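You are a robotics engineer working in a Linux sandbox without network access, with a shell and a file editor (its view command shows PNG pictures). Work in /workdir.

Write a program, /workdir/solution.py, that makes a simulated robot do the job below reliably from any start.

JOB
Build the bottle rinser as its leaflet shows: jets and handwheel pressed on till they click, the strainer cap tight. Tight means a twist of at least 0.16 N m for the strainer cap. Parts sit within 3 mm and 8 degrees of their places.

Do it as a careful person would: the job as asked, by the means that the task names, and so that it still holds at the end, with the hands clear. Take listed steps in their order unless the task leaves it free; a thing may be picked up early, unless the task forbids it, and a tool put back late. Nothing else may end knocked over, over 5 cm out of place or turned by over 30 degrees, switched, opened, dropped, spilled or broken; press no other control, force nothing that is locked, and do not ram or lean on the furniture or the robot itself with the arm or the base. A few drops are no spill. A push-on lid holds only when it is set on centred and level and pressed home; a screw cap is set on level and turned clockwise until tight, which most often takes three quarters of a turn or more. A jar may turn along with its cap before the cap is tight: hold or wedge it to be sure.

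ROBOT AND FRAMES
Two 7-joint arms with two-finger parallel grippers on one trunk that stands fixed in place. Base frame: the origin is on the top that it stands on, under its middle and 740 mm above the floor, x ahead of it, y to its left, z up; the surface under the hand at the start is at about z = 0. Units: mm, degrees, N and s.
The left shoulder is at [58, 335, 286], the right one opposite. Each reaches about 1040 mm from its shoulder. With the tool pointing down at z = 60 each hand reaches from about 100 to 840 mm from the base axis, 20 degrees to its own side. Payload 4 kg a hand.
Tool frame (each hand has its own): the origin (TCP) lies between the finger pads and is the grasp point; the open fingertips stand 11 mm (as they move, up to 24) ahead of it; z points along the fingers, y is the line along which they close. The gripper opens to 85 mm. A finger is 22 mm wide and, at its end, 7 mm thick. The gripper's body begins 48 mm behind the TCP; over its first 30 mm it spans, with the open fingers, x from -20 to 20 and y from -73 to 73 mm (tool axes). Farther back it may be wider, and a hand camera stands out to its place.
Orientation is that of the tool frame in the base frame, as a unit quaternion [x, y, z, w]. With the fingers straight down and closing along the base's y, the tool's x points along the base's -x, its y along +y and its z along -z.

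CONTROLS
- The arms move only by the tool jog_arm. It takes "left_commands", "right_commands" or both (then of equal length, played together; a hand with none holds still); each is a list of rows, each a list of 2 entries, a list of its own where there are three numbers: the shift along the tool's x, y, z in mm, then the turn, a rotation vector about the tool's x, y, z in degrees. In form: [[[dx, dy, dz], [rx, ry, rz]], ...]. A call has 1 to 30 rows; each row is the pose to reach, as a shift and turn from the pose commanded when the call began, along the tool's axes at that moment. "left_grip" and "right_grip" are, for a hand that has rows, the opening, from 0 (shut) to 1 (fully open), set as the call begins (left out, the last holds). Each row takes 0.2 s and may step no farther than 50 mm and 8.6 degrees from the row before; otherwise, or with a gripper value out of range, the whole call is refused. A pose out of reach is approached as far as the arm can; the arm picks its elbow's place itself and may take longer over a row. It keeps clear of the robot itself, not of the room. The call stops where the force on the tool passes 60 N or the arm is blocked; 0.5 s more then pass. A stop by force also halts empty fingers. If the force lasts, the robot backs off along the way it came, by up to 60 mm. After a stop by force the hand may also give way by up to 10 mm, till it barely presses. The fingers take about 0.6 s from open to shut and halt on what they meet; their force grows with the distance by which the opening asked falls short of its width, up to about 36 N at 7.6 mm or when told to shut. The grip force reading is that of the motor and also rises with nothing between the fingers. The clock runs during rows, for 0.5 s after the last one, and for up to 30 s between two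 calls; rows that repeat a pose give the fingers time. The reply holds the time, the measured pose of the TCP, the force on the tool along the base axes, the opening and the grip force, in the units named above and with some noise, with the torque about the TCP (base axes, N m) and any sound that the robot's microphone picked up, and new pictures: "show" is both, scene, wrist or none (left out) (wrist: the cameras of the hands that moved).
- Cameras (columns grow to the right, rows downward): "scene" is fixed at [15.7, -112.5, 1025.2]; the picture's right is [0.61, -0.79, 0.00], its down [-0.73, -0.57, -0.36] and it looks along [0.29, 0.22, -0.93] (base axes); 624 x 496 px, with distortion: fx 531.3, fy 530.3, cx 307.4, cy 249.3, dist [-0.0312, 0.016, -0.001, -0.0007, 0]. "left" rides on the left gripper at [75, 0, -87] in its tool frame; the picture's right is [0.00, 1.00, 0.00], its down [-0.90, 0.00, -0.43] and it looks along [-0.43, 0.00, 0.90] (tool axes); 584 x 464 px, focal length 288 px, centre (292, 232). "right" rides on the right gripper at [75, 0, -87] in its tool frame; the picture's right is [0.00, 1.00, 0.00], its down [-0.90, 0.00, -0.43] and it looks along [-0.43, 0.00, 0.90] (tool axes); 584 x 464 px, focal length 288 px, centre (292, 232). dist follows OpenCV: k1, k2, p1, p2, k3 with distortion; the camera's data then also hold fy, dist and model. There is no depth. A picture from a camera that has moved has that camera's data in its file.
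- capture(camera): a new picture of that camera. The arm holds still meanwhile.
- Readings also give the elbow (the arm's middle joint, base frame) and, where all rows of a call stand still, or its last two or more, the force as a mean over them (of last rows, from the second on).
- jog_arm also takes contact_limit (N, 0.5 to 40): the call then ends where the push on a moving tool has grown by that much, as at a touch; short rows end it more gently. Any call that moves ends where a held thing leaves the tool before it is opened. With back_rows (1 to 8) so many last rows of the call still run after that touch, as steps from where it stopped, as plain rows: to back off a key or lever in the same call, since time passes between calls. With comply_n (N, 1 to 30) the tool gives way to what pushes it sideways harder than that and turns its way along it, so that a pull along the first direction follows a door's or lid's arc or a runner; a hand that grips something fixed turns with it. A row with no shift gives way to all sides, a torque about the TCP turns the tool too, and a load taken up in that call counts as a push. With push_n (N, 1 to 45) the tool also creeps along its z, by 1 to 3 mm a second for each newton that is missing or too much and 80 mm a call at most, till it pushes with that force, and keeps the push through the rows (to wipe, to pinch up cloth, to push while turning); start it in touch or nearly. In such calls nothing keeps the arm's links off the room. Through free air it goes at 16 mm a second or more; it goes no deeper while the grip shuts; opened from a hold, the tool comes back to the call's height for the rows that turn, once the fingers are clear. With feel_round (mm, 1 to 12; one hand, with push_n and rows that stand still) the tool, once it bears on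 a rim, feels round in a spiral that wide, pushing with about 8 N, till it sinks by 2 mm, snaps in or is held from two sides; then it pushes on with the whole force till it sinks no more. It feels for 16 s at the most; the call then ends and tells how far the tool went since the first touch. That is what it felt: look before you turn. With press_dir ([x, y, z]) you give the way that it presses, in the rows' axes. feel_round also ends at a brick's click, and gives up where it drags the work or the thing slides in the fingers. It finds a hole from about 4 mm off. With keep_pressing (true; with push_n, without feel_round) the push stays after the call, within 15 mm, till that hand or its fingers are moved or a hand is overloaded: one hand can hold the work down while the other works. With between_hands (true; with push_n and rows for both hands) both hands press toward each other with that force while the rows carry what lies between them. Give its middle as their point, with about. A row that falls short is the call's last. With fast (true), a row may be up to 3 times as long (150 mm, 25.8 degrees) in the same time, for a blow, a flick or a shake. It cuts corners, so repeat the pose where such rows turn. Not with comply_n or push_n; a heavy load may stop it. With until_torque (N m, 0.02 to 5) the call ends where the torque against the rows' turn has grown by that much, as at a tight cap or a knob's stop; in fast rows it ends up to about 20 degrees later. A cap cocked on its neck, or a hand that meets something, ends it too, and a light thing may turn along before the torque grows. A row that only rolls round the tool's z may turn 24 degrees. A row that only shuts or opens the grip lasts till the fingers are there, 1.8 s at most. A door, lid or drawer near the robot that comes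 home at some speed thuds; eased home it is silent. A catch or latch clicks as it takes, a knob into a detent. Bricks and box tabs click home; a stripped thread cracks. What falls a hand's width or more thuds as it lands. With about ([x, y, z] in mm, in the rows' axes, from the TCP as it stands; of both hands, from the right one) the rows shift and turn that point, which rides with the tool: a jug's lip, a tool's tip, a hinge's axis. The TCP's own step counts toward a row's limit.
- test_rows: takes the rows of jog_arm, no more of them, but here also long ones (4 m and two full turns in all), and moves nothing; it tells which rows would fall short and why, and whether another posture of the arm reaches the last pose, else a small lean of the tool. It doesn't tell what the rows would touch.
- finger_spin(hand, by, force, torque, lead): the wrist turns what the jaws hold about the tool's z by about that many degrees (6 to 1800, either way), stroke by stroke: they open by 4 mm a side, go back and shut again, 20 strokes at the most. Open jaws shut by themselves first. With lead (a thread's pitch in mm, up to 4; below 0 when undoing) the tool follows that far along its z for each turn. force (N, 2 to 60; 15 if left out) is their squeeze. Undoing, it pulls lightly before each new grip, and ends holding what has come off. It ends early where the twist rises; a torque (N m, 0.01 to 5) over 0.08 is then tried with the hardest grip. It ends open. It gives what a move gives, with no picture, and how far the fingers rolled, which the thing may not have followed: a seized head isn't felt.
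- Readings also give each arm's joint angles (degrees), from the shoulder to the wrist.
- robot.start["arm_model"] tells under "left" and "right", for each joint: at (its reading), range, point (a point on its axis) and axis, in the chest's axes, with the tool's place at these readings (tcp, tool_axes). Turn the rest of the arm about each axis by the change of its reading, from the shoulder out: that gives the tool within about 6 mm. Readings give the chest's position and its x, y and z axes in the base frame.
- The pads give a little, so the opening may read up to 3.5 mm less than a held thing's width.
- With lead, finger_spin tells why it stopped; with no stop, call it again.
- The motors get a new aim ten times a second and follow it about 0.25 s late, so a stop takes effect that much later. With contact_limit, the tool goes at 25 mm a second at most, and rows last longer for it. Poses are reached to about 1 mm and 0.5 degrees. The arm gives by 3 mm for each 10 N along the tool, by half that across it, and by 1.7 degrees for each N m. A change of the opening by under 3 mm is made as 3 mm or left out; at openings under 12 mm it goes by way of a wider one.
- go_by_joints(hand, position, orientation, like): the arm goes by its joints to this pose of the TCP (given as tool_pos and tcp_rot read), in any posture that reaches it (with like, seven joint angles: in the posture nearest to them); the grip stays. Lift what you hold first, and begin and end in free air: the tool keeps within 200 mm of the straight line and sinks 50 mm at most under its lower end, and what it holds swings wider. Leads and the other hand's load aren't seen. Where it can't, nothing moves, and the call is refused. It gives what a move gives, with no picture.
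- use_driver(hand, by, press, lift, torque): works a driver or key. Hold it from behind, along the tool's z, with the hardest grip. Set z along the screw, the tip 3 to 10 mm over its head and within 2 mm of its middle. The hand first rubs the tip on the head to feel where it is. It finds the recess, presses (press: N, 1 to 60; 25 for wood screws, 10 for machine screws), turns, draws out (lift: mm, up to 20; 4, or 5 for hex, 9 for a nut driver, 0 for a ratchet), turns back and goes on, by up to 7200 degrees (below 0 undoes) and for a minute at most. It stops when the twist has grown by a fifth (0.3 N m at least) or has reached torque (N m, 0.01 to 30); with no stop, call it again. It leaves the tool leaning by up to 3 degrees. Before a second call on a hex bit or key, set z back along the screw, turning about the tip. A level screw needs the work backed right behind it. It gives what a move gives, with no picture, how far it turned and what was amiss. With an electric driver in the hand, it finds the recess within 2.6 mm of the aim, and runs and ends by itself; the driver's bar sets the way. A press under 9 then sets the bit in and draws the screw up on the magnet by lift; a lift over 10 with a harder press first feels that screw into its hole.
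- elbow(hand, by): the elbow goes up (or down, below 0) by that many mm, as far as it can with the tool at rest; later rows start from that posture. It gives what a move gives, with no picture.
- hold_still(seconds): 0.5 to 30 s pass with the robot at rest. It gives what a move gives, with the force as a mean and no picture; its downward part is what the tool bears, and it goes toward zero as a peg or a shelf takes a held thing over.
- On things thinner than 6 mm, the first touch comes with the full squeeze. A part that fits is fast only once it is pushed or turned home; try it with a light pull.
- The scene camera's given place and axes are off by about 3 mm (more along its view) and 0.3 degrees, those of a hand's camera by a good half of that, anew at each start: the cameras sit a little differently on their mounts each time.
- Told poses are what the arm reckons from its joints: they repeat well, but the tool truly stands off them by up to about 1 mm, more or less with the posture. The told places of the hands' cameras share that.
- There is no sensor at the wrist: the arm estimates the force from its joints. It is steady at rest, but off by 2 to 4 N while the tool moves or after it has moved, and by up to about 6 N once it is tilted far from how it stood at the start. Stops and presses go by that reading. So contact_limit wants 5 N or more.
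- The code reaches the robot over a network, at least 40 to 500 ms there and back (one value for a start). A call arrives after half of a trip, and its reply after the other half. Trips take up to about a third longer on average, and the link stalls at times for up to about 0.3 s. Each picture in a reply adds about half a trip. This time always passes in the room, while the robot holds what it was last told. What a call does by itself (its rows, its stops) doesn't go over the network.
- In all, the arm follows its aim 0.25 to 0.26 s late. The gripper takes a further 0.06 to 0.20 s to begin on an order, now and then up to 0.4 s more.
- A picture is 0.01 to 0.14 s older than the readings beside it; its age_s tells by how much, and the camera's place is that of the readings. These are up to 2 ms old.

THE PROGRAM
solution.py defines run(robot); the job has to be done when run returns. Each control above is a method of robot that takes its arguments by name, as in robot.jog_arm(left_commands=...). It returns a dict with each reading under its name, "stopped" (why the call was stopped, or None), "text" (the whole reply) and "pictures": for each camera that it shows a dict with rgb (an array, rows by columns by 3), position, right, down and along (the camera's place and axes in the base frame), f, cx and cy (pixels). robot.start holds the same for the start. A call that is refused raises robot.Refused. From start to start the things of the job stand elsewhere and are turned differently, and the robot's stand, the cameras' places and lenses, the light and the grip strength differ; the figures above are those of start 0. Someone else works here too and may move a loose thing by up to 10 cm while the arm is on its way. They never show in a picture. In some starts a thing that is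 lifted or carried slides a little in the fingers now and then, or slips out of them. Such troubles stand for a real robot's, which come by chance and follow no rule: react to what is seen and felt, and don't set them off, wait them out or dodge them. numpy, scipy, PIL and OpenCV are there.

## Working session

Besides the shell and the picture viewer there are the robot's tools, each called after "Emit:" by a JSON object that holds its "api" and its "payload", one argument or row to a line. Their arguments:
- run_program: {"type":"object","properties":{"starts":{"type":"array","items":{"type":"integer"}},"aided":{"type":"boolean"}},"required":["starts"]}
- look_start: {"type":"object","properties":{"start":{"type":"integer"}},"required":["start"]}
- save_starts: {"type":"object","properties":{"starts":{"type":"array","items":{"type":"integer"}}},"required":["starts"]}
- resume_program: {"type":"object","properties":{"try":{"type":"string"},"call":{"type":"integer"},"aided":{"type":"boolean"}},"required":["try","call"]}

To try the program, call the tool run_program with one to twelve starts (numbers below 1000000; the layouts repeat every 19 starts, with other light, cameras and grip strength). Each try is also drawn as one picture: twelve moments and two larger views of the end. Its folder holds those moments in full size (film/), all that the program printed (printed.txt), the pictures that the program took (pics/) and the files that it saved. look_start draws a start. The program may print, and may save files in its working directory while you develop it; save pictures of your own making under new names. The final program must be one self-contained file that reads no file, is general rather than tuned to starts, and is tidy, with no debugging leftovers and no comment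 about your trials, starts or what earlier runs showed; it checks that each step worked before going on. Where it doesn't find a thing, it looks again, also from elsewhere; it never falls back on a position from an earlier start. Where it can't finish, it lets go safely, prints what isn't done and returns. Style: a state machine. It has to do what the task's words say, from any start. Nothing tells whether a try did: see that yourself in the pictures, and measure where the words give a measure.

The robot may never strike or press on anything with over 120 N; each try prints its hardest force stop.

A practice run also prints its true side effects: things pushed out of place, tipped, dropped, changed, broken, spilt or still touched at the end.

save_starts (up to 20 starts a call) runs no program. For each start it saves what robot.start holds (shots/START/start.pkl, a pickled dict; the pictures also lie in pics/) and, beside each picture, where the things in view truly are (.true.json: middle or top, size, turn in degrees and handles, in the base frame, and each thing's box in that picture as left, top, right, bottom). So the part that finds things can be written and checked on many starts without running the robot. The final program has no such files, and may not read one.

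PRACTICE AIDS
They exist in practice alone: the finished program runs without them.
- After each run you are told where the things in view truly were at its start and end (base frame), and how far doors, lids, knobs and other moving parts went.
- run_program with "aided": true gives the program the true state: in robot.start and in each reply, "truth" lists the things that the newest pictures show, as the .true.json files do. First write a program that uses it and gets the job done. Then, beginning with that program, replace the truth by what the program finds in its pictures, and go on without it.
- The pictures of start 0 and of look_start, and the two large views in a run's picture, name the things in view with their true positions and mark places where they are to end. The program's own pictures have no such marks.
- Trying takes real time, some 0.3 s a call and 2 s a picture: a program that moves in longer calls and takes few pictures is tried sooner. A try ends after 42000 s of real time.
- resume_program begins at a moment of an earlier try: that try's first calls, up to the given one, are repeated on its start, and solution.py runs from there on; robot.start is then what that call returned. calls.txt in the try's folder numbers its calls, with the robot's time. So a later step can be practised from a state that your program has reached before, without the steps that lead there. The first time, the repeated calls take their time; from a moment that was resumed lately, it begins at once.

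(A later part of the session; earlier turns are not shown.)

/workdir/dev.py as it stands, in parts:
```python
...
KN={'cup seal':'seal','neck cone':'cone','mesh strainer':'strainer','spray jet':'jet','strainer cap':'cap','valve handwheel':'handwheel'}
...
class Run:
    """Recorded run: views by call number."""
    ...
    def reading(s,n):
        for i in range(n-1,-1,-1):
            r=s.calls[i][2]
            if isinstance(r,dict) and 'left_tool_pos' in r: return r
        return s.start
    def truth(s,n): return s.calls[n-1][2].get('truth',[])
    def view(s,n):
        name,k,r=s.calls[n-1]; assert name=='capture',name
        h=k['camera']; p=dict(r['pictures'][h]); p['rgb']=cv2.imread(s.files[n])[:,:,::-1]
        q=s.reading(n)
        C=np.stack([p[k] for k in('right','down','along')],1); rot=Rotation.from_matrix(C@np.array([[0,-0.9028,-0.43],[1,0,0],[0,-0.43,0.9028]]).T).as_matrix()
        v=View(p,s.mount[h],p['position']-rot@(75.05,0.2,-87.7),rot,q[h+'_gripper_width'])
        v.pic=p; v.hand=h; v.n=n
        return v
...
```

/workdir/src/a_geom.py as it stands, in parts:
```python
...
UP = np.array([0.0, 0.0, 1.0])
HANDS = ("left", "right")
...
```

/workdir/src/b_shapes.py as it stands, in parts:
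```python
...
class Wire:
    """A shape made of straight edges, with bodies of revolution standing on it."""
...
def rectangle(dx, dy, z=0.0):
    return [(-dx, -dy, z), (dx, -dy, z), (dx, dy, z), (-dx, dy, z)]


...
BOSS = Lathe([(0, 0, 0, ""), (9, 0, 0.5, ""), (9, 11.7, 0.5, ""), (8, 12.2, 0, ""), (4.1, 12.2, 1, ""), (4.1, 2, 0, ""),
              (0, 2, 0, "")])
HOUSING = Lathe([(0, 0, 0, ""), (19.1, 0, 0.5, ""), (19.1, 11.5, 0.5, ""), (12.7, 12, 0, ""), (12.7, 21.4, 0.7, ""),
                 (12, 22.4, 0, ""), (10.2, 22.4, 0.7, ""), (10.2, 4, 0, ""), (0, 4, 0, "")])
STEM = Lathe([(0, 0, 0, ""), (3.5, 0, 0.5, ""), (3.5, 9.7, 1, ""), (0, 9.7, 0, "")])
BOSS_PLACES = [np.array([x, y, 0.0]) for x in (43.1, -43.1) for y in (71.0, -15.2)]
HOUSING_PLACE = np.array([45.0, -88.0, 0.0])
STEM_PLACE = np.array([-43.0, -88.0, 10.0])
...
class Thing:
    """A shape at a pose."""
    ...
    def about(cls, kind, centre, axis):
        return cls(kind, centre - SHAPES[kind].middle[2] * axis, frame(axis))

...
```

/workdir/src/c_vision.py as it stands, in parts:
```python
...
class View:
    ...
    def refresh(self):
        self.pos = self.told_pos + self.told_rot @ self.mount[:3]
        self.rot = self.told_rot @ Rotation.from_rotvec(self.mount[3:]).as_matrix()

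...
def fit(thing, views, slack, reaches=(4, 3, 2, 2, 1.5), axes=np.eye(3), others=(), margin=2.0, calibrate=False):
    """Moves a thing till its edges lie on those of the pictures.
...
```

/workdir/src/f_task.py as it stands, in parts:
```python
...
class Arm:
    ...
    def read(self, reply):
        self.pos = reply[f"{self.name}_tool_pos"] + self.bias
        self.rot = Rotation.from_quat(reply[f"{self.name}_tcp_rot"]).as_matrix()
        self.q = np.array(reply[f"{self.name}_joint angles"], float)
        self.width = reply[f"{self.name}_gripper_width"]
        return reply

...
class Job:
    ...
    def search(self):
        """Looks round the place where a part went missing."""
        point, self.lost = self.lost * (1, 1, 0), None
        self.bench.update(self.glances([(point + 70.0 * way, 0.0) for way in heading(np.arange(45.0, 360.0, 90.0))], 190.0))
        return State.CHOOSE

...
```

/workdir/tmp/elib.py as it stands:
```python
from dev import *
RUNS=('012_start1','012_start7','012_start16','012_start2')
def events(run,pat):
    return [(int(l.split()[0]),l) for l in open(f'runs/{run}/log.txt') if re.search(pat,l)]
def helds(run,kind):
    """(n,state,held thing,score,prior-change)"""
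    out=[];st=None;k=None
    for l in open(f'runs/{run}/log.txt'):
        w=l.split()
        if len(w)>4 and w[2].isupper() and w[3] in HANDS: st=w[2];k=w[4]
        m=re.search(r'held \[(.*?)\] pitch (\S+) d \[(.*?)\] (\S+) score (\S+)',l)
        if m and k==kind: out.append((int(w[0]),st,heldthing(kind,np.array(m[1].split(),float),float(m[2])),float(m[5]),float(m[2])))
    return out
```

```bash
cd /workdir && a=$(grep "PICK.*jet" runs/012_start2/log.txt | head -1 | awk '{print $1}'); B=1 W=175 ./lg 012_start2 $a 9999 | grep -v "update\|SURVEY\|PICK\|EXAMINE" | head -90
```

```text
523 part [ 361.6 -310.5 24. ] 0.70 err [-0.4 -0.5 2. ] tilt 94/95 setbacks 0 | grasp ('16.5', True, 31.6, 'lean 10', '[-65.5 0. 22.1]') 3.6s
532 held [-64.1 -0.3 23.3] pitch 89.0 d [ 0.8 -0.3 0.6] 1.0 score 0.00 err [-0.3 -1.1 2.4] tilt 93/94 0.4s
532 !! TROUBLE the jet isn't in the fingers
533 SEARCH right jet [43.1 71. ]
542 go_ r [424.6, -352.7, 181.6] F [3.7, -1.3, 0.2] w 0.0 ['heard: thud', 'stopped: LEFT
542 !! TROUBLE stopped: LEFT
547 part [ 508.1 -191.6 11.8] 0.65 err [ 0.1 -0.6 1.8] tilt 95/95 setbacks 0 | grasp ('10.3', True, 18.6, 'lean 24', '[-44.3 -0. 36. ]') 7.8s
557 held [-42.7 -0.1 37.2] pitch 67.9 d [ 1.4 -0.1 1. ] 2.1 score 0.78 err [-0.7 2. 1.5] tilt 93/95 0.0s
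559 INSERT right jet [43.1 71. ]
560 held [-43.2 -0.2 35.8] pitch 68.9 d [-0.6 -0.1 -1.4] 1.0 score 0.73 err [ 1.3 -3.1 2.5] tilt 1/2 0.0s
562 held [-43.2 -0.2 35.7] pitch 68.9 d [-0. -0.1 -0.1] 0.1 score 0.70 err [ 0.8 -1.9 2. ] tilt 0/1 0.0s
564 jog r {cl6} [378.9, 55.8, 106.8] F [0.4, 0.3, 4.6] w 12.7 ['row 4: touch
565 jog r {'push_n': 18, 'feel_round': 3} [380.3, 50.5, 98.3] F [1.6, 0.4, 2.7] w 12.7 ['went: [1.1, -5.1, -8.2]', 'row 8: sank
567 held [-39.6 -0.1 37.8] pitch 68.9 d [3.6 0.1 2.1] 0.0 score 0.70 err [-1.5 0.7 4. ] tilt 7/3 0.1s
569 held [-39.7 -0.2 37.4] pitch 68.2 d [-0.1 -0. -0.5] 0.7 score 0.69 err [-1.1 -0.1 3. ] tilt 6/1 0.0s
571 held [-39.8 -0.2 37.3] pitch 68.2 d [-0. -0.1 -0.1] 0.0 score 0.68 err [-0.8 -0.6 3.3] tilt 0/7 0.0s
573 jog r {cl6} [379.5, 53.9, 105.1] F [-0.2, 0.1, 3.4] w 12.7 ['row 4: touch
574 jog r {'push_n': 18, 'feel_round': 3} [375.7, 57.4, 100.2] F [0.9, 1.0, 2.6] w 12.7 ['went: [-3.5, 3.5, -5.1]', 'row 8: sank
576 held [-38.7 0. 37.6] pitch 68.3 d [1. 0.2 0.3] 0.0 score 0.60 err [-1.8 1.5 3.8] tilt 3/9 0.0s
578 held [-38.3 -0. 38.8] pitch 66.9 d [ 0.5 -0. 1.2] 1.4 score 0.70 err [-1.8 1.3 2.9] tilt 3/8 0.0s
580 held [-38.1 -0. 39.2] pitch 66.1 d [0.2 0. 0.4] 0.7 score 0.61 err [-1.8 1. 3.4] tilt 1/10 0.0s
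582 jog r {cl6} [379.1, 55.3, 105.2] F [1.4, 0.7, 2.0] w 12.7 ['row 4: touch
583 jog r {'push_n': 18, 'feel_round': 3} [378.8, 58.2, 100.5] F [5.1, 2.6, 7.5] w 12.7 ['went: [-0.5, 3.2, -4.5]']
585 held [-43. -0.1 26.3] pitch 86.1 d [ -4.9 -0. -12.9] 19.9 score 0.70 err [-2.9 4.1 -1.4] tilt 19/33 0.4s
586 SET_DOWN right jet [43.1 71. ]
590 held [-43.2 -0.1 26.2] pitch 86.2 d [-0.2 -0. -0.1] 0.1 score 0.65 err [-0.6 -0.9 -5.5] tilt 95/109 0.0s
592 jog r {cl6} [358.1, -181.6, 47.5] F [0.9, -0.1, 2.0] w 12.7 ['row 5: touch
599 part [ 507.9 -105. 11.6] 0.63 err [-0.1 -1. 1.6] tilt 95/95 setbacks 0 | grasp ('9.7', True, 18.6, 'lean 26', '[-44.3 0. 38.7]') 6.7s
609 held [-43.5 0. 39. ] pitch 69.4 d [1. 0. 0.1] 0.7 score 0.80 err [-0.7 0.7 2.3] tilt 94/95 0.0s
611 INSERT right jet [43.1 71. ]
612 held [-43.5 -0. 39. ] pitch 69.4 d [-0. -0. -0.1] 0.1 score 0.75 err [ 0.7 -1.9 1.6] tilt 0/1 0.0s
614 held [-43.5 -0. 38.9] pitch 69.4 d [ 0. -0. -0.] 0.0 score 0.74 err [ 0.2 -2.5 2. ] tilt 0/1 0.0s
616 jog r {cl6} [379.3, 53.7, 107.1] F [2.0, 0.0, 3.3] w 12.7 ['row 4: touch
617 jog r {'push_n': 18, 'feel_round': 3} [380.2, 50.7, 96.6] F [1.0, 1.4, 3.5] w 12.7 ['went: [0.6, -2.9, -10.3]', 'row 8: sank
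618 jog r {'push_n': 30} [380.5, 51.2, 92.4] F [-0.4, -4.2, 29.7] w 12.7 ['heard: snap']
625 seated [-0. 0.1 -0.7] tilt 1.0 score 0.74 err [-0.5 -1.1 0.8] tilt 1/1 0.1s
629 part [ 354. -190.1 23.3] 0.72 err [ 0. -1.1 1.3] tilt 94/95 setbacks 1 | grasp ('5.6', True, 31.6, 'lean 24', '[-51.9 0. 38.8]') 5.6s
639 held [-50.3 -0.5 38.8] pitch 68.8 d [ 1.8 -0.5 0.2] 1.4 score 0.68 err [1. 1. 1.] tilt 93/95 0.0s
642 INSERT right jet [-43.1 71. ]
643 held [-50.8 -0.6 37.4] pitch 69.7 d [-0.5 -0.1 -1.4] 0.9 score 0.76 err [-0. -2.1 2.7] tilt 1/2 0.0s
645 held [-51.3 -0.6 36.1] pitch 70.7 d [-0.5 -0. -1.3] 1.1 score 0.71 err [ 0.7 -2.9 1.8] tilt 1/1 0.0s
647 jog r {cl6} [288.8, 51.4, 112.9] F [1.3, 1.1, 4.2] w 13.7 ['row 5: touch
648 jog r {'push_n': 18, 'feel_round': 3} [289.6, 48.7, 106.3] F [0.3, 0.7, 3.7] w 13.7 ['went: [0.7, -2.4, -6.1]', 'row 8: sank
650 held [-50.5 -0. 35.3] pitch 70.8 d [ 0.8 0.6 -0.8] 0.6 score 0.75 err [ 0.3 -2.7 2.8] tilt 6/4 0.1s
658 seated [-1. -0.4 4.7] tilt 2.2 score 0.44 err [1.1 0.1 2.3] tilt 2/4 0.1s
658 SECURE right jet [-43.1 71. ]
663 jog r {cl6} [283.0, 70.4, 148.1] F [2.4, 1.3, 1.2] w 0.0 ['row 6: touch
665 jog r {'push_n': 38} [286.3, 75.9, 145.1] F [2.4, -0.5, 3.8] w 5.5 ['heard: snap', 'row 3: the force on the tool passed its limit at 60 N (the readings are from after the'
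671 seated [-0.1 -0.3 -0.7] tilt 0.7 score 0.75 err [ 0.3 -1.4 -0.1] tilt 1/1 0.1s
675 part [ 377.6 -358.7 18. ] 0.70 err [ 0.6 -0.7 2. ] tilt 106/106 setbacks 1 | grasp ('4.8', True, 31.6, 'lean 46', '[-45. 0. 45.5]') 2.2s
685 held [-43.4 0.2 45.7] pitch 59.2 d [ 1.3 0.2 -0.5] 0.8 score 0.66 err [ 0.5 -3.6 1.8] tilt 105/106 0.0s
687 INSERT right jet [ 43.1 -15.2]
688 held [-40.1 0. 50.4] pitch 54.7 d [ 3.3 -0.2 4.7] 4.5 score 0.73 err [ 0.2 -1.8 3.3] tilt 5/4 0.3s
690 held [-41. -0.4 49.2] pitch 55.7 d [-0.9 -0.4 -1.2] 1.2 score 0.71 err [ 0.2 -2.8 3.3] tilt 1/1 0.0s
692 jog r {cl6} [375.7, -33.1, 115.7] F [0.8, 1.4, 2.2] w 12.7 ['row 4: touch
693 jog r {'push_n': 18, 'feel_round': 3} [377.3, -34.4, 107.8] F [-0.2, 1.7, 2.5] w 12.7 ['went: [1.4, -1.1, -7.3]', 'row 8: sank
694 jog r {'push_n': 30} [377.0, -33.5, 102.4] F [0.5, 0.3, 29.0] w 12.7 ['heard: snap']
701 seated [-0. -0.2 2.4] tilt 1.5 score 0.83 err [-0.3 -0.4 2.6] tilt 1/2 0.1s
701 SECURE right jet [ 43.1 -15.2]
715 seated [ 0.2 -0.1 1.2] tilt 1.1 score 0.67 err [-0.3 -0.4 1.4] tilt 1/2 0.1s
747 part [ 472.8 -440.7 11.6] 0.64 err [-0.2 0.3 1.6] tilt 95/95 setbacks 0 | grasp ('4.6', True, 31.6, 'lean 34', '[-45. -0. 47.]') 4.1s
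757 held [-44.2 0.1 47.6] pitch 58.8 d [1. 0.1 0.6] 1.4 score 0.55 err [ 2. -0.9 1.1] tilt 93/95 0.0s
759 INSERT right jet [-43.1 -15.2]
760 held [-44.7 -0.1 46.7] pitch 59.7 d [-0.5 -0.2 -0.8] 0.9 score 0.72 err [ 0.1 -2.4 1.8] tilt 1/2 0.0s
762 held [-44.7 -0.1 46.8] pitch 59.7 d [0. 0. 0.] 0.1 score 0.67 err [ 0.6 -1.8 2.3] tilt 0/1 0.0s
764 jog r {cl6} [289.7, -33.9, 113.8] F [2.2, 1.0, 2.2] w 12.7 ['row 5: touch
765 jog r {'push_n': 18, 'feel_round': 3} [292.2, -34.7, 104.4] F [-0.6, 3.7, 10.5] w 12.7 ['went: [2.5, -0.8, -7.7]']
766 jog r {'push_n': 30} [291.4, -34.2, 102.0] F [-0.5, -0.3, 28.9] w 12.7 ['heard: snap']
773 seated [-0.1 -0.2 1.1] tilt 0.1 score 0.82 err [ 0.1 -0.6 2.4] tilt 0/0 0.1s
773 FINISH right jet [-43.1 -15.2]
```

```bash
cd /workdir && cat > tmp/z1.py <<'E'
exec(open('tmp/elib.py').read())
for run in RUNS:
    R=Run(run); res={}
    print(run,[l.split('calibrated')[1].strip() for n,l in events(run,'calibrated')])
    picks=dict(events(run,'PICK '))
    for n,l in events(run,r' part \['):
        kind=picks[n].split()[4]; c=np.array(re.search(r'part \[(.*?)\]',l)[1].split(),float)
        ns=[k for k in R.files if k<=n][-2:]; vs=[R.view(k) for k in ns]
        T=[x for x in R.truth(ns[-1]) if KN.get(x['name'])==kind]
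        t=min(T,key=lambda x:np.linalg.norm(c-x['centre']))
        if kind=='jet':
            z=float(re.search(r'err \[(.*?)\]',l)[1].split()[2])
        elif t['tilt']==0 and c[2]<30:
            f=fit(Thing.about(kind,c,UP),vs,(5,5,5,.01,.01,.01),(3,3,2,2,1.5,1.5))
            z=f.pos[2]-(12 if f.pos[2]>6 else 0)
        else: continue
        res.setdefault((vs[0].hand[0],kind),[]).append(round(float(z),1))
    print('   ',res)
R=Run('012_start2'); print([(t['name'],t['centre']) for t in R.truth(max(R.files))])
E
python3 - < tmp/z1.py
```

```text
012_start1 ['5 [-0.2  2.2 -1.1] [-0.08, 0.35, 0.24] [277.   -0.6  38. ]', '5 [-1.6  0.2 -7.1] [-0.17, 0.19, -0.04] [276.2   0.2  38. ]']
    {('r', 'strainer'): [2.0], ('r', 'handwheel'): [-0.9], ('r', 'seal'): [0.9], ('l', 'seal'): [-0.2, 0.7, -0.7, 0.1, 0.1, 1.0, 0.6]}
012_start7 ['5 [-0.7  0.3 -3. ] [0.02, 0.32, 0.12] [277.7  49.8  38. ]', '5 [ 0.4  0.9 -3.6] [-0.02, 0.16, -0.22] [276.3  48.9  39. ]']
    {('r', 'cap'): [1.7], ('r', 'handwheel'): [-1.4], ('r', 'seal'): [0.1], ('l', 'seal'): [1.6, 0.6, 1.9, 1.6, 1.9, 1.5, 2.2]}
012_start16 ['5 [-1.6  2.4 -0.5] [0.08, 0.11, 0.04] [326.9  99.5  38. ]', '5 [-0.4 -1.   2.3] [-0.01, 0.05, 0.01] [327.  100.4  38.8]']
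    {('r', 'strainer'): [0.8], ('r', 'cap'): [1.4], ('r', 'handwheel'): [-2.0], ('l', 'seal'): [2.0, 1.4, 0.2, 1.4, 2.2], ('l', 'cone'): [1.5, 1.2, 1.4, 1.0], ('r', 'jet'): [1.4], ('l', 'jet'): [1.9]}
012_start2 ['5 [-0.8 -0.6 -1.7] [-0.02, 0.12, -0.0] [326.9  -0.9  38.3]', '5 [ 0.3 -0.2 -3. ] [-0.13, 0.02, -0.14] [327.3  -0.   37.7]']
    {('r', 'strainer'): [1.9, 2.2], ('r', 'cap'): [1.2], ('r', 'handwheel'): [1.7], ('r', 'seal'): [1.4], ('l', 'seal'): [0.4], ('l', 'cone'): [0.5, 0.2, -0.2, -0.1], ('r', 'jet'): [2.0, 1.8, 1.6, 1.3, 2.0, 1.6]}
[('cup seal', [283.0, -16.0, 43.0]), ('neck cone', [283.0, 70.0, 61.0]), ('cup seal', [370.0, -16.0, 43.0]), ('neck cone', [369.0, 70.0, 61.0]), ('cup seal', [283.0, 70.0, 43.0]), ('neck cone', [369.0, -16.0, 61.0]), ('cup seal', [369.0, 71.0, 43.0]), ('neck cone', [283.0, -15.0, 61.0]), ('mesh strainer', [371.0, -88.0, 55.0]), ('spray jet', [369.0, 70.0, 81.0]), ('spray jet', [283.0, 70.0, 81.0]), ('spray jet', [283.0, -16.0, 80.0]), ('spray jet', [369.0, -15.0, 81.0]), ('strainer cap', [371.0, -88.0, 64.0]), ('valve handwheel', [284.0, -88.0, 59.0]), ('rinser base', [337.0, 0.0, 36.0])]
```

```bash
cd /workdir && cat > tmp/z2.py <<'E'
exec(open('tmp/elib.py').read())
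D=[]
for run in RUNS:
    R=Run(run); picks=dict(events(run,'PICK ')); parts={h:[] for h in HANDS}; ins={h:[] for h in HANDS}
    for n,l in events(run,r' part \['):
        kind=picks[n].split()[4]; c=np.array(re.search(r'part \[(.*?)\]',l)[1].split(),float)
        ns=[k for k in R.files if k<=n][-2:]; vs=[R.view(k) for k in ns]
        T=[x for x in R.truth(ns[-1]) if KN.get(x['name'])==kind]
        t=min(T,key=lambda x:np.linalg.norm(c-x['centre']))
        if t['tilt']==0 and c[2]<30 and kind!='handwheel': parts[vs[0].hand].append((kind,c,vs))
    for n,l in events(run,'calibrated'):
        vs=[R.view(k) for k in [k for k in R.files if k<=n][-5:]]
        D.append((run,R,vs,np.array(re.findall(r'\[(.*?)\]',l)[2].split(),float),parts[vs[0].hand]))
def shape(a,b,z,w,sb):
    posts=[(BOSS,p*(sb,sb,1)) for p in BOSS_PLACES]+[(HOUSING,HOUSING_PLACE*(sb,sb,1)),(STEM,STEM_PLACE*(sb,sb,1))]
    S=Wire(rectangle(a,b,z),4.0,posts); o=S.outline
    def outline(eye):
        r=o(eye); r[2][:len(S.points)]=w; return r
    S.outline=outline
    return S
def test(S,zs=3):
    out=[];mz=[];bz=[]
    for run,R,vs,b0,parts in D:
        vs[0].mount[:]=0
        for v in vs: v.refresh()
        b=fit(Thing('base',(b0[0],b0[1],38),np.eye(3),S),vs,(20,20,zs,.05,.05,5),(6,6,4,4,3,3,2,2,2,2),calibrate=True)
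        zz=[]
        for kind,c,pv in parts:
            for v in pv: v.refresh()
            f=fit(Thing.about(kind,c,UP),pv,(5,5,5,.01,.01,.01),(3,3,2,2,1.5,1.5)); zz.append(f.pos[2]-(12 if f.pos[2]>6 else 0))
        out.append(np.mean(zz)); mz.append(vs[0].mount[2]); bz.append(b.pos[2]-38)
    print('stereo',np.round(out,1),'%.2f'%np.mean(out),'mountz',np.round(mz,1),'basez',np.round(bz,1))
for args in ((82,113,-1.5,.5,1),(82,113,-1.5,.001,1),(82,113,-1.5,.001,.997),(81.5,112.4,-1.5,.5,.997),(82,113,-3,.5,.997),(82,113,0,.5,.997)):
    print(args); test(shape(*args))
E
python3 - < tmp/z2.py
```

```text
(82, 113, -1.5, 0.5, 1)
stereo [1.4 0.3 0.9 1.6 1.  1.4 1.7 0.1] 1.06 mountz [-1.1 -7.1 -3.  -3.6 -0.5  2.3 -1.7 -3. ] basez [-0.  -0.  -0.   1.1 -0.   0.8  0.3 -0.3]
(82, 113, -1.5, 0.001, 1)
stereo [1.6 0.9 1.  1.8 1.  1.6 1.9 0.4] 1.26 mountz [-1.1 -7.4 -3.1 -3.6 -0.4  2.2 -1.8 -3.2] basez [0.2 0.5 0.3 1.5 0.1 1.2 0.6 0.2]
(82, 113, -1.5, 0.001, 0.997)
stereo [ 0.9  0.2  0.5  1.1  0.5  1.1  1.3 -0.2] 0.68 mountz [-0.5 -6.8 -2.5 -3.   0.1  2.8 -1.2 -2.6] basez [0.2 0.5 0.3 1.4 0.1 1.2 0.6 0.2]
(81.5, 112.4, -1.5, 0.5, 0.997)
stereo [ 0.8 -0.1  0.4  1.2  0.4  1.   1.2 -0.4] 0.57 mountz [-0.5 -6.7 -2.4 -3.2  0.1  2.7 -1.2 -2.4] basez [ 0.1  0.2  0.2  1.3  0.1  1.   0.5 -0.2]
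(82, 113, -3, 0.5, 0.997)
stereo [ 1.2  0.4  0.8  1.3  0.5  1.1  1.4 -0.1] 0.83 mountz [-0.7 -6.9 -2.8 -3.1  0.2  2.7 -1.2 -2.6] basez [0.5 0.6 0.9 1.5 0.2 1.3 0.8 0.3]
(82, 113, 0, 0.5, 0.997)
stereo [ 0.9  0.1  0.3  1.3  0.4  1.   1.4 -0.3] 0.62 mountz [-0.6 -6.9 -2.5 -3.3  0.   2.7 -1.4 -2.5] basez [-0.4  0.1 -0.4  1.2 -0.6  0.6  0.1 -0.3]
```

```bash
cd /workdir && python3 - <<'E'
from dev import *
R=Run('012_start2')
for a,b in ((563,567),(572,576),(615,618),(646,650),(691,694),(763,766)):
    r0=R.reading(a); R0=Rotation.from_quat(r0['right_tcp_rot']); p0=np.array(r0['right_tool_pos'])
    print('tool z',R0.as_matrix()[:,2])
    for n in range(a+1,b+1):
        nm,k,r=R.calls[n-1]
        if nm=='capture': continue
        print(n,{x:y for x,y in k.items() if 'comm' not in x and x!='press_dir'},np.array(r['right_tool_pos'])-p0,np.degrees((Rotation.from_quat(r['right_tcp_rot'])*R0.inv()).as_rotvec()).round(1),r['right_ft_force'],r['right_ft_torque'],'t',r['t'])
print(R.calls[564][2]['text'][:1200])
E
```

```text
tool z [-0.49  0.8  -0.36]
564 {'contact_limit': 6} [ 0.  -0.3  0. ] [ 0.2 -0.2  0.1] [0.4, 0.3, 4.6] [-0.54, -0.38, 0.02] t 1204.8
565 {'push_n': 18, 'feel_round': 3} [ 1.4 -5.6 -8.5] [ 4.8  1.8 -0.4] [1.6, 0.4, 2.7] [-0.23, -0.23, 0.03] t 1213.9
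566 {'push_n': 30} [  0.2  -3.4 -10.7] [ 6.4  2.4 -0. ] [-1.2, -2.0, 29.9] [-0.07, -0.07, 0.12] t 1216.3
tool z [-0.48  0.8  -0.37]
573 {'contact_limit': 6} [-0.1 -0.1 -0.1] [-0.2 -0.1  0.1] [-0.2, 0.1, 3.4] [-0.36, -0.35, -0.06] t 1224.1
574 {'push_n': 18, 'feel_round': 3} [-3.9  3.4 -5. ] [ 1.7 -0.8 -0. ] [0.9, 1.0, 2.6] [-0.2, -0.2, 0.13] t 1232.7
575 {'push_n': 30} [-3.3  3.7 -6.5] [ 2.8 -0.1  0.4] [-1.2, -6.0, 30.2] [-0.05, 0.09, 0.15] t 1235.1
tool z [-0.5   0.8  -0.34]
616 {'contact_limit': 6} [ 0.  -0.3 -0.6] [-0.1  0.   0.1] [2.0, 0.0, 3.3] [-0.32, -0.25, 0.17] t 1330.2
617 {'push_n': 18, 'feel_round': 3} [  0.9  -3.3 -11.1] [ 3.9  1.7 -0.7] [1.0, 1.4, 3.5] [-0.44, -0.17, 0.1] t 1341.9
618 {'push_n': 30} [  1.2  -2.8 -15.3] [ 5.5  2.2 -0.3] [-0.4, -4.2, 29.7] [0.02, 0.15, 0.07] t 1344.3
tool z [-0.33  0.88 -0.33]
647 {'contact_limit': 6} [ 0.  -0.2 -2.1] [ 0.2 -0.1 -0. ] [1.3, 1.1, 4.2] [-0.57, -0.25, 0.18] t 1404.8
648 {'push_n': 18, 'feel_round': 3} [ 0.8 -2.9 -8.7] [ 4.6  0.9 -0.2] [0.3, 0.7, 3.7] [-0.64, -0.21, 0.07] t 1410.8
649 {'push_n': 30} [ -0.3  -3.5 -10.5] [6.1 0.9 0.1] [2.9, -2.4, 29.1] [-0.21, -0.34, 0.01] t 1413.2
tool z [-0.31  0.76 -0.57]
692 {'contact_limit': 6} [-0.5  0.1  0.3] [ 0.7  0.  -0.2] [0.8, 1.4, 2.2] [-0.43, -0.18, -0.03] t 1498.9
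693 {'push_n': 18, 'feel_round': 3} [ 1.1 -1.2 -7.6] [5.6 2.5 1.1] [-0.2, 1.7, 2.5] [-0.2, -0.26, 0.03] t 1506.8
694 {'push_n': 30} [  0.8  -0.3 -13. ] [7.  2.9 1.5] [0.5, 0.3, 29.0] [0.24, 0.15, 0.28] t 1509.2
tool z [-0.32  0.8  -0.5 ]
764 {'contact_limit': 6} [-0.2 -0.6 -2.9] [-0.  -0.   0.1] [2.2, 1.0, 2.2] [-0.36, -0.14, 0.18] t 1673.5
765 {'push_n': 18, 'feel_round': 3} [  2.3  -1.4 -12.3] [2.4 0.8 1.5] [-0.6, 3.7, 10.5] [-0.24, 0.16, 0.24] t 1690.9
766 {'push_n': 30} [  1.5  -0.9 -14.7] [3.4 0.7 2.8] [-0.5, -0.3, 28.9] [0.29, 0.2, 0.17] t 1693.4
t: 1213.9
left_tool_pos: [329.9, 429.9, 299.8]
left_tcp_rot: [0.708, 0.707, -0.002, -0.001]
left_ft_force: [0.2, -1.6, -3.3]
left_mean force: [0.16, -1.62, -3.27]
left_ft_torque: [0.39, 0.02, 0.12]
left_gripper_width: 61.2
left_grip_force: 0.1
left_joint angles: [-10.8, -1.6, 9.5, 109.6, 0.2, 72.2, -69.7]
left_elbow: [48.1, 332.9, 705.9]
right_tool_pos: [380.3, 50.5, 98.3]
right_tcp_rot: [0.389, 0.697, 0.302, -0.522]
right_ft_force: [1.6, 0.4, 2.7]
right_mean force: [1.21, -0.45, 11.6]
right_ft_torque: [-0.23, -0.23, 0.03]
right_gripper_width: 12.7
right_grip_force: 38.4
right_joint angles: [10.9, 63.4, -6.0, 95.7, -66.1, 76.6, 158.6]
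right_elbow: [430.1, -263.9, 475.0]
right joints allow a turn about the tool's z of: [340.0, -110.0]
the right tool went since the first touch: [1.1, -5.1, -8.2]
chest position: [0.0, -0.1, 285.8]
chest axes: [[1.0, 0.0, 0.0], [0.0, 1.0, 0.0], [0.0, 0.0, 1.0]]
stopped in row 8 (right hand): it sank and bears again, or is held from two sides; the commanded pose is now the measured one
```

```bash
cd /workdir
grep -c "base False" runs/012*/log.txt; python3 - <<'E'
exec(open('tmp/elib.py').read())
lo=[];hi=[]
for run in RUNS:
    R=Run(run)
    for n,st,h,s,p in helds(run,'seal'):
        r=R.reading(n); hd=R.calls[n-1][1]['camera']
        (lo if s<0.3 else hi).append(r[hd+'_grip_force'])
print(sorted(lo)); print(sorted(hi)[:40],np.median(hi))
R=Run('012_start16')
for n,l in events('012_start16','base False|thud'): print(l[:150])
E
a=$(grep "INSERT.*jet" runs/012_start16/log.txt | tail -1 | awk '{print $1}'); W=130 ./lg 012_start16 $a $((a+14)) | grep -v held
```

```text
runs/012_start1/log.txt:0
runs/012_start16/log.txt:2
runs/012_start2/log.txt:0
runs/012_start7/log.txt:0
[0.0, 0.0, 0.0, 0.0, 0.0, 0.0, 0.0, 0.0, 0.0, 0.0, 0.0, 0.0, 0.1, 0.1, 0.1, 0.1, 0.1, 0.1, 0.1, 0.1, 0.1, 0.1, 0.1, 0.1, 0.1, 0.1, 0.1, 0.2, 0.2, 0.2, 0.2, 0.2, 1.0, 1.3, 3.1]
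[0.1, 0.3, 0.4, 0.4, 0.4, 0.4, 0.4, 0.5, 0.5, 0.5, 0.5, 0.5, 0.5, 0.5, 0.6, 0.6, 0.6, 0.6, 0.6, 0.6, 0.6, 0.7, 0.7, 0.7, 0.7, 0.7, 0.7, 0.7, 0.7, 0.7, 0.7, 0.7, 0.8, 0.8, 0.8, 0.8, 0.8, 0.8, 0.8, 0.8] 1.15
1184 2338.9    base False [327.   99.   36.9] yaw -0.08 score 0.72

1185 2341.7       go_ r  [384.9, 156.6, 283.3] F [-0.5, -3.8, 0.9] w 0.0 ['heard: thud, thud', 'stopped (right hand): the held thing left the tool; th
1233 2444.7       go_ l  [409.6, 165.1, 154.6] F [-0.3, 0.8, 0.2] w 13.6 ['heard: thud, thud']

1234 2444.7    base False [391.3 203.7  37.6] yaw 99.71 score 0.27

1233 go_ l [409.6, 165.1, 154.6] F [-0.3, 0.8, 0.2] w 13.6 ['heard: thud, thud']
1233 INSERT left jet [-43.1 -15.2]
1234 base False [391.3 203.7 37.6] yaw 99.71 score 0.27
1234 SET_DOWN left jet [-43.1 -15.2]
1238 jog l {cl8} [367.5, 49.7, 132.7] F [-1.2, 2.2, 0.7] w 13.6 ['row 2: touch
1239 jog l {cl6} [367.3, 49.7, 132.8] F [-1.9, 1.3, 0.9] w 13.6 ['row 3: touch
1240 jog l {grip0.27} [367.3, 49.7, 132.7] F [-0.9, 0.7, 0.0] w 22.0 
1241 jog l [367.9, 49.5, 173.2] F [0.3, -0.6, -0.6] w 22.0 
1241 CHOOSE left jet [-43.1 -15.2]
1241 SEARCH left jet [-43.1 -15.2]
```

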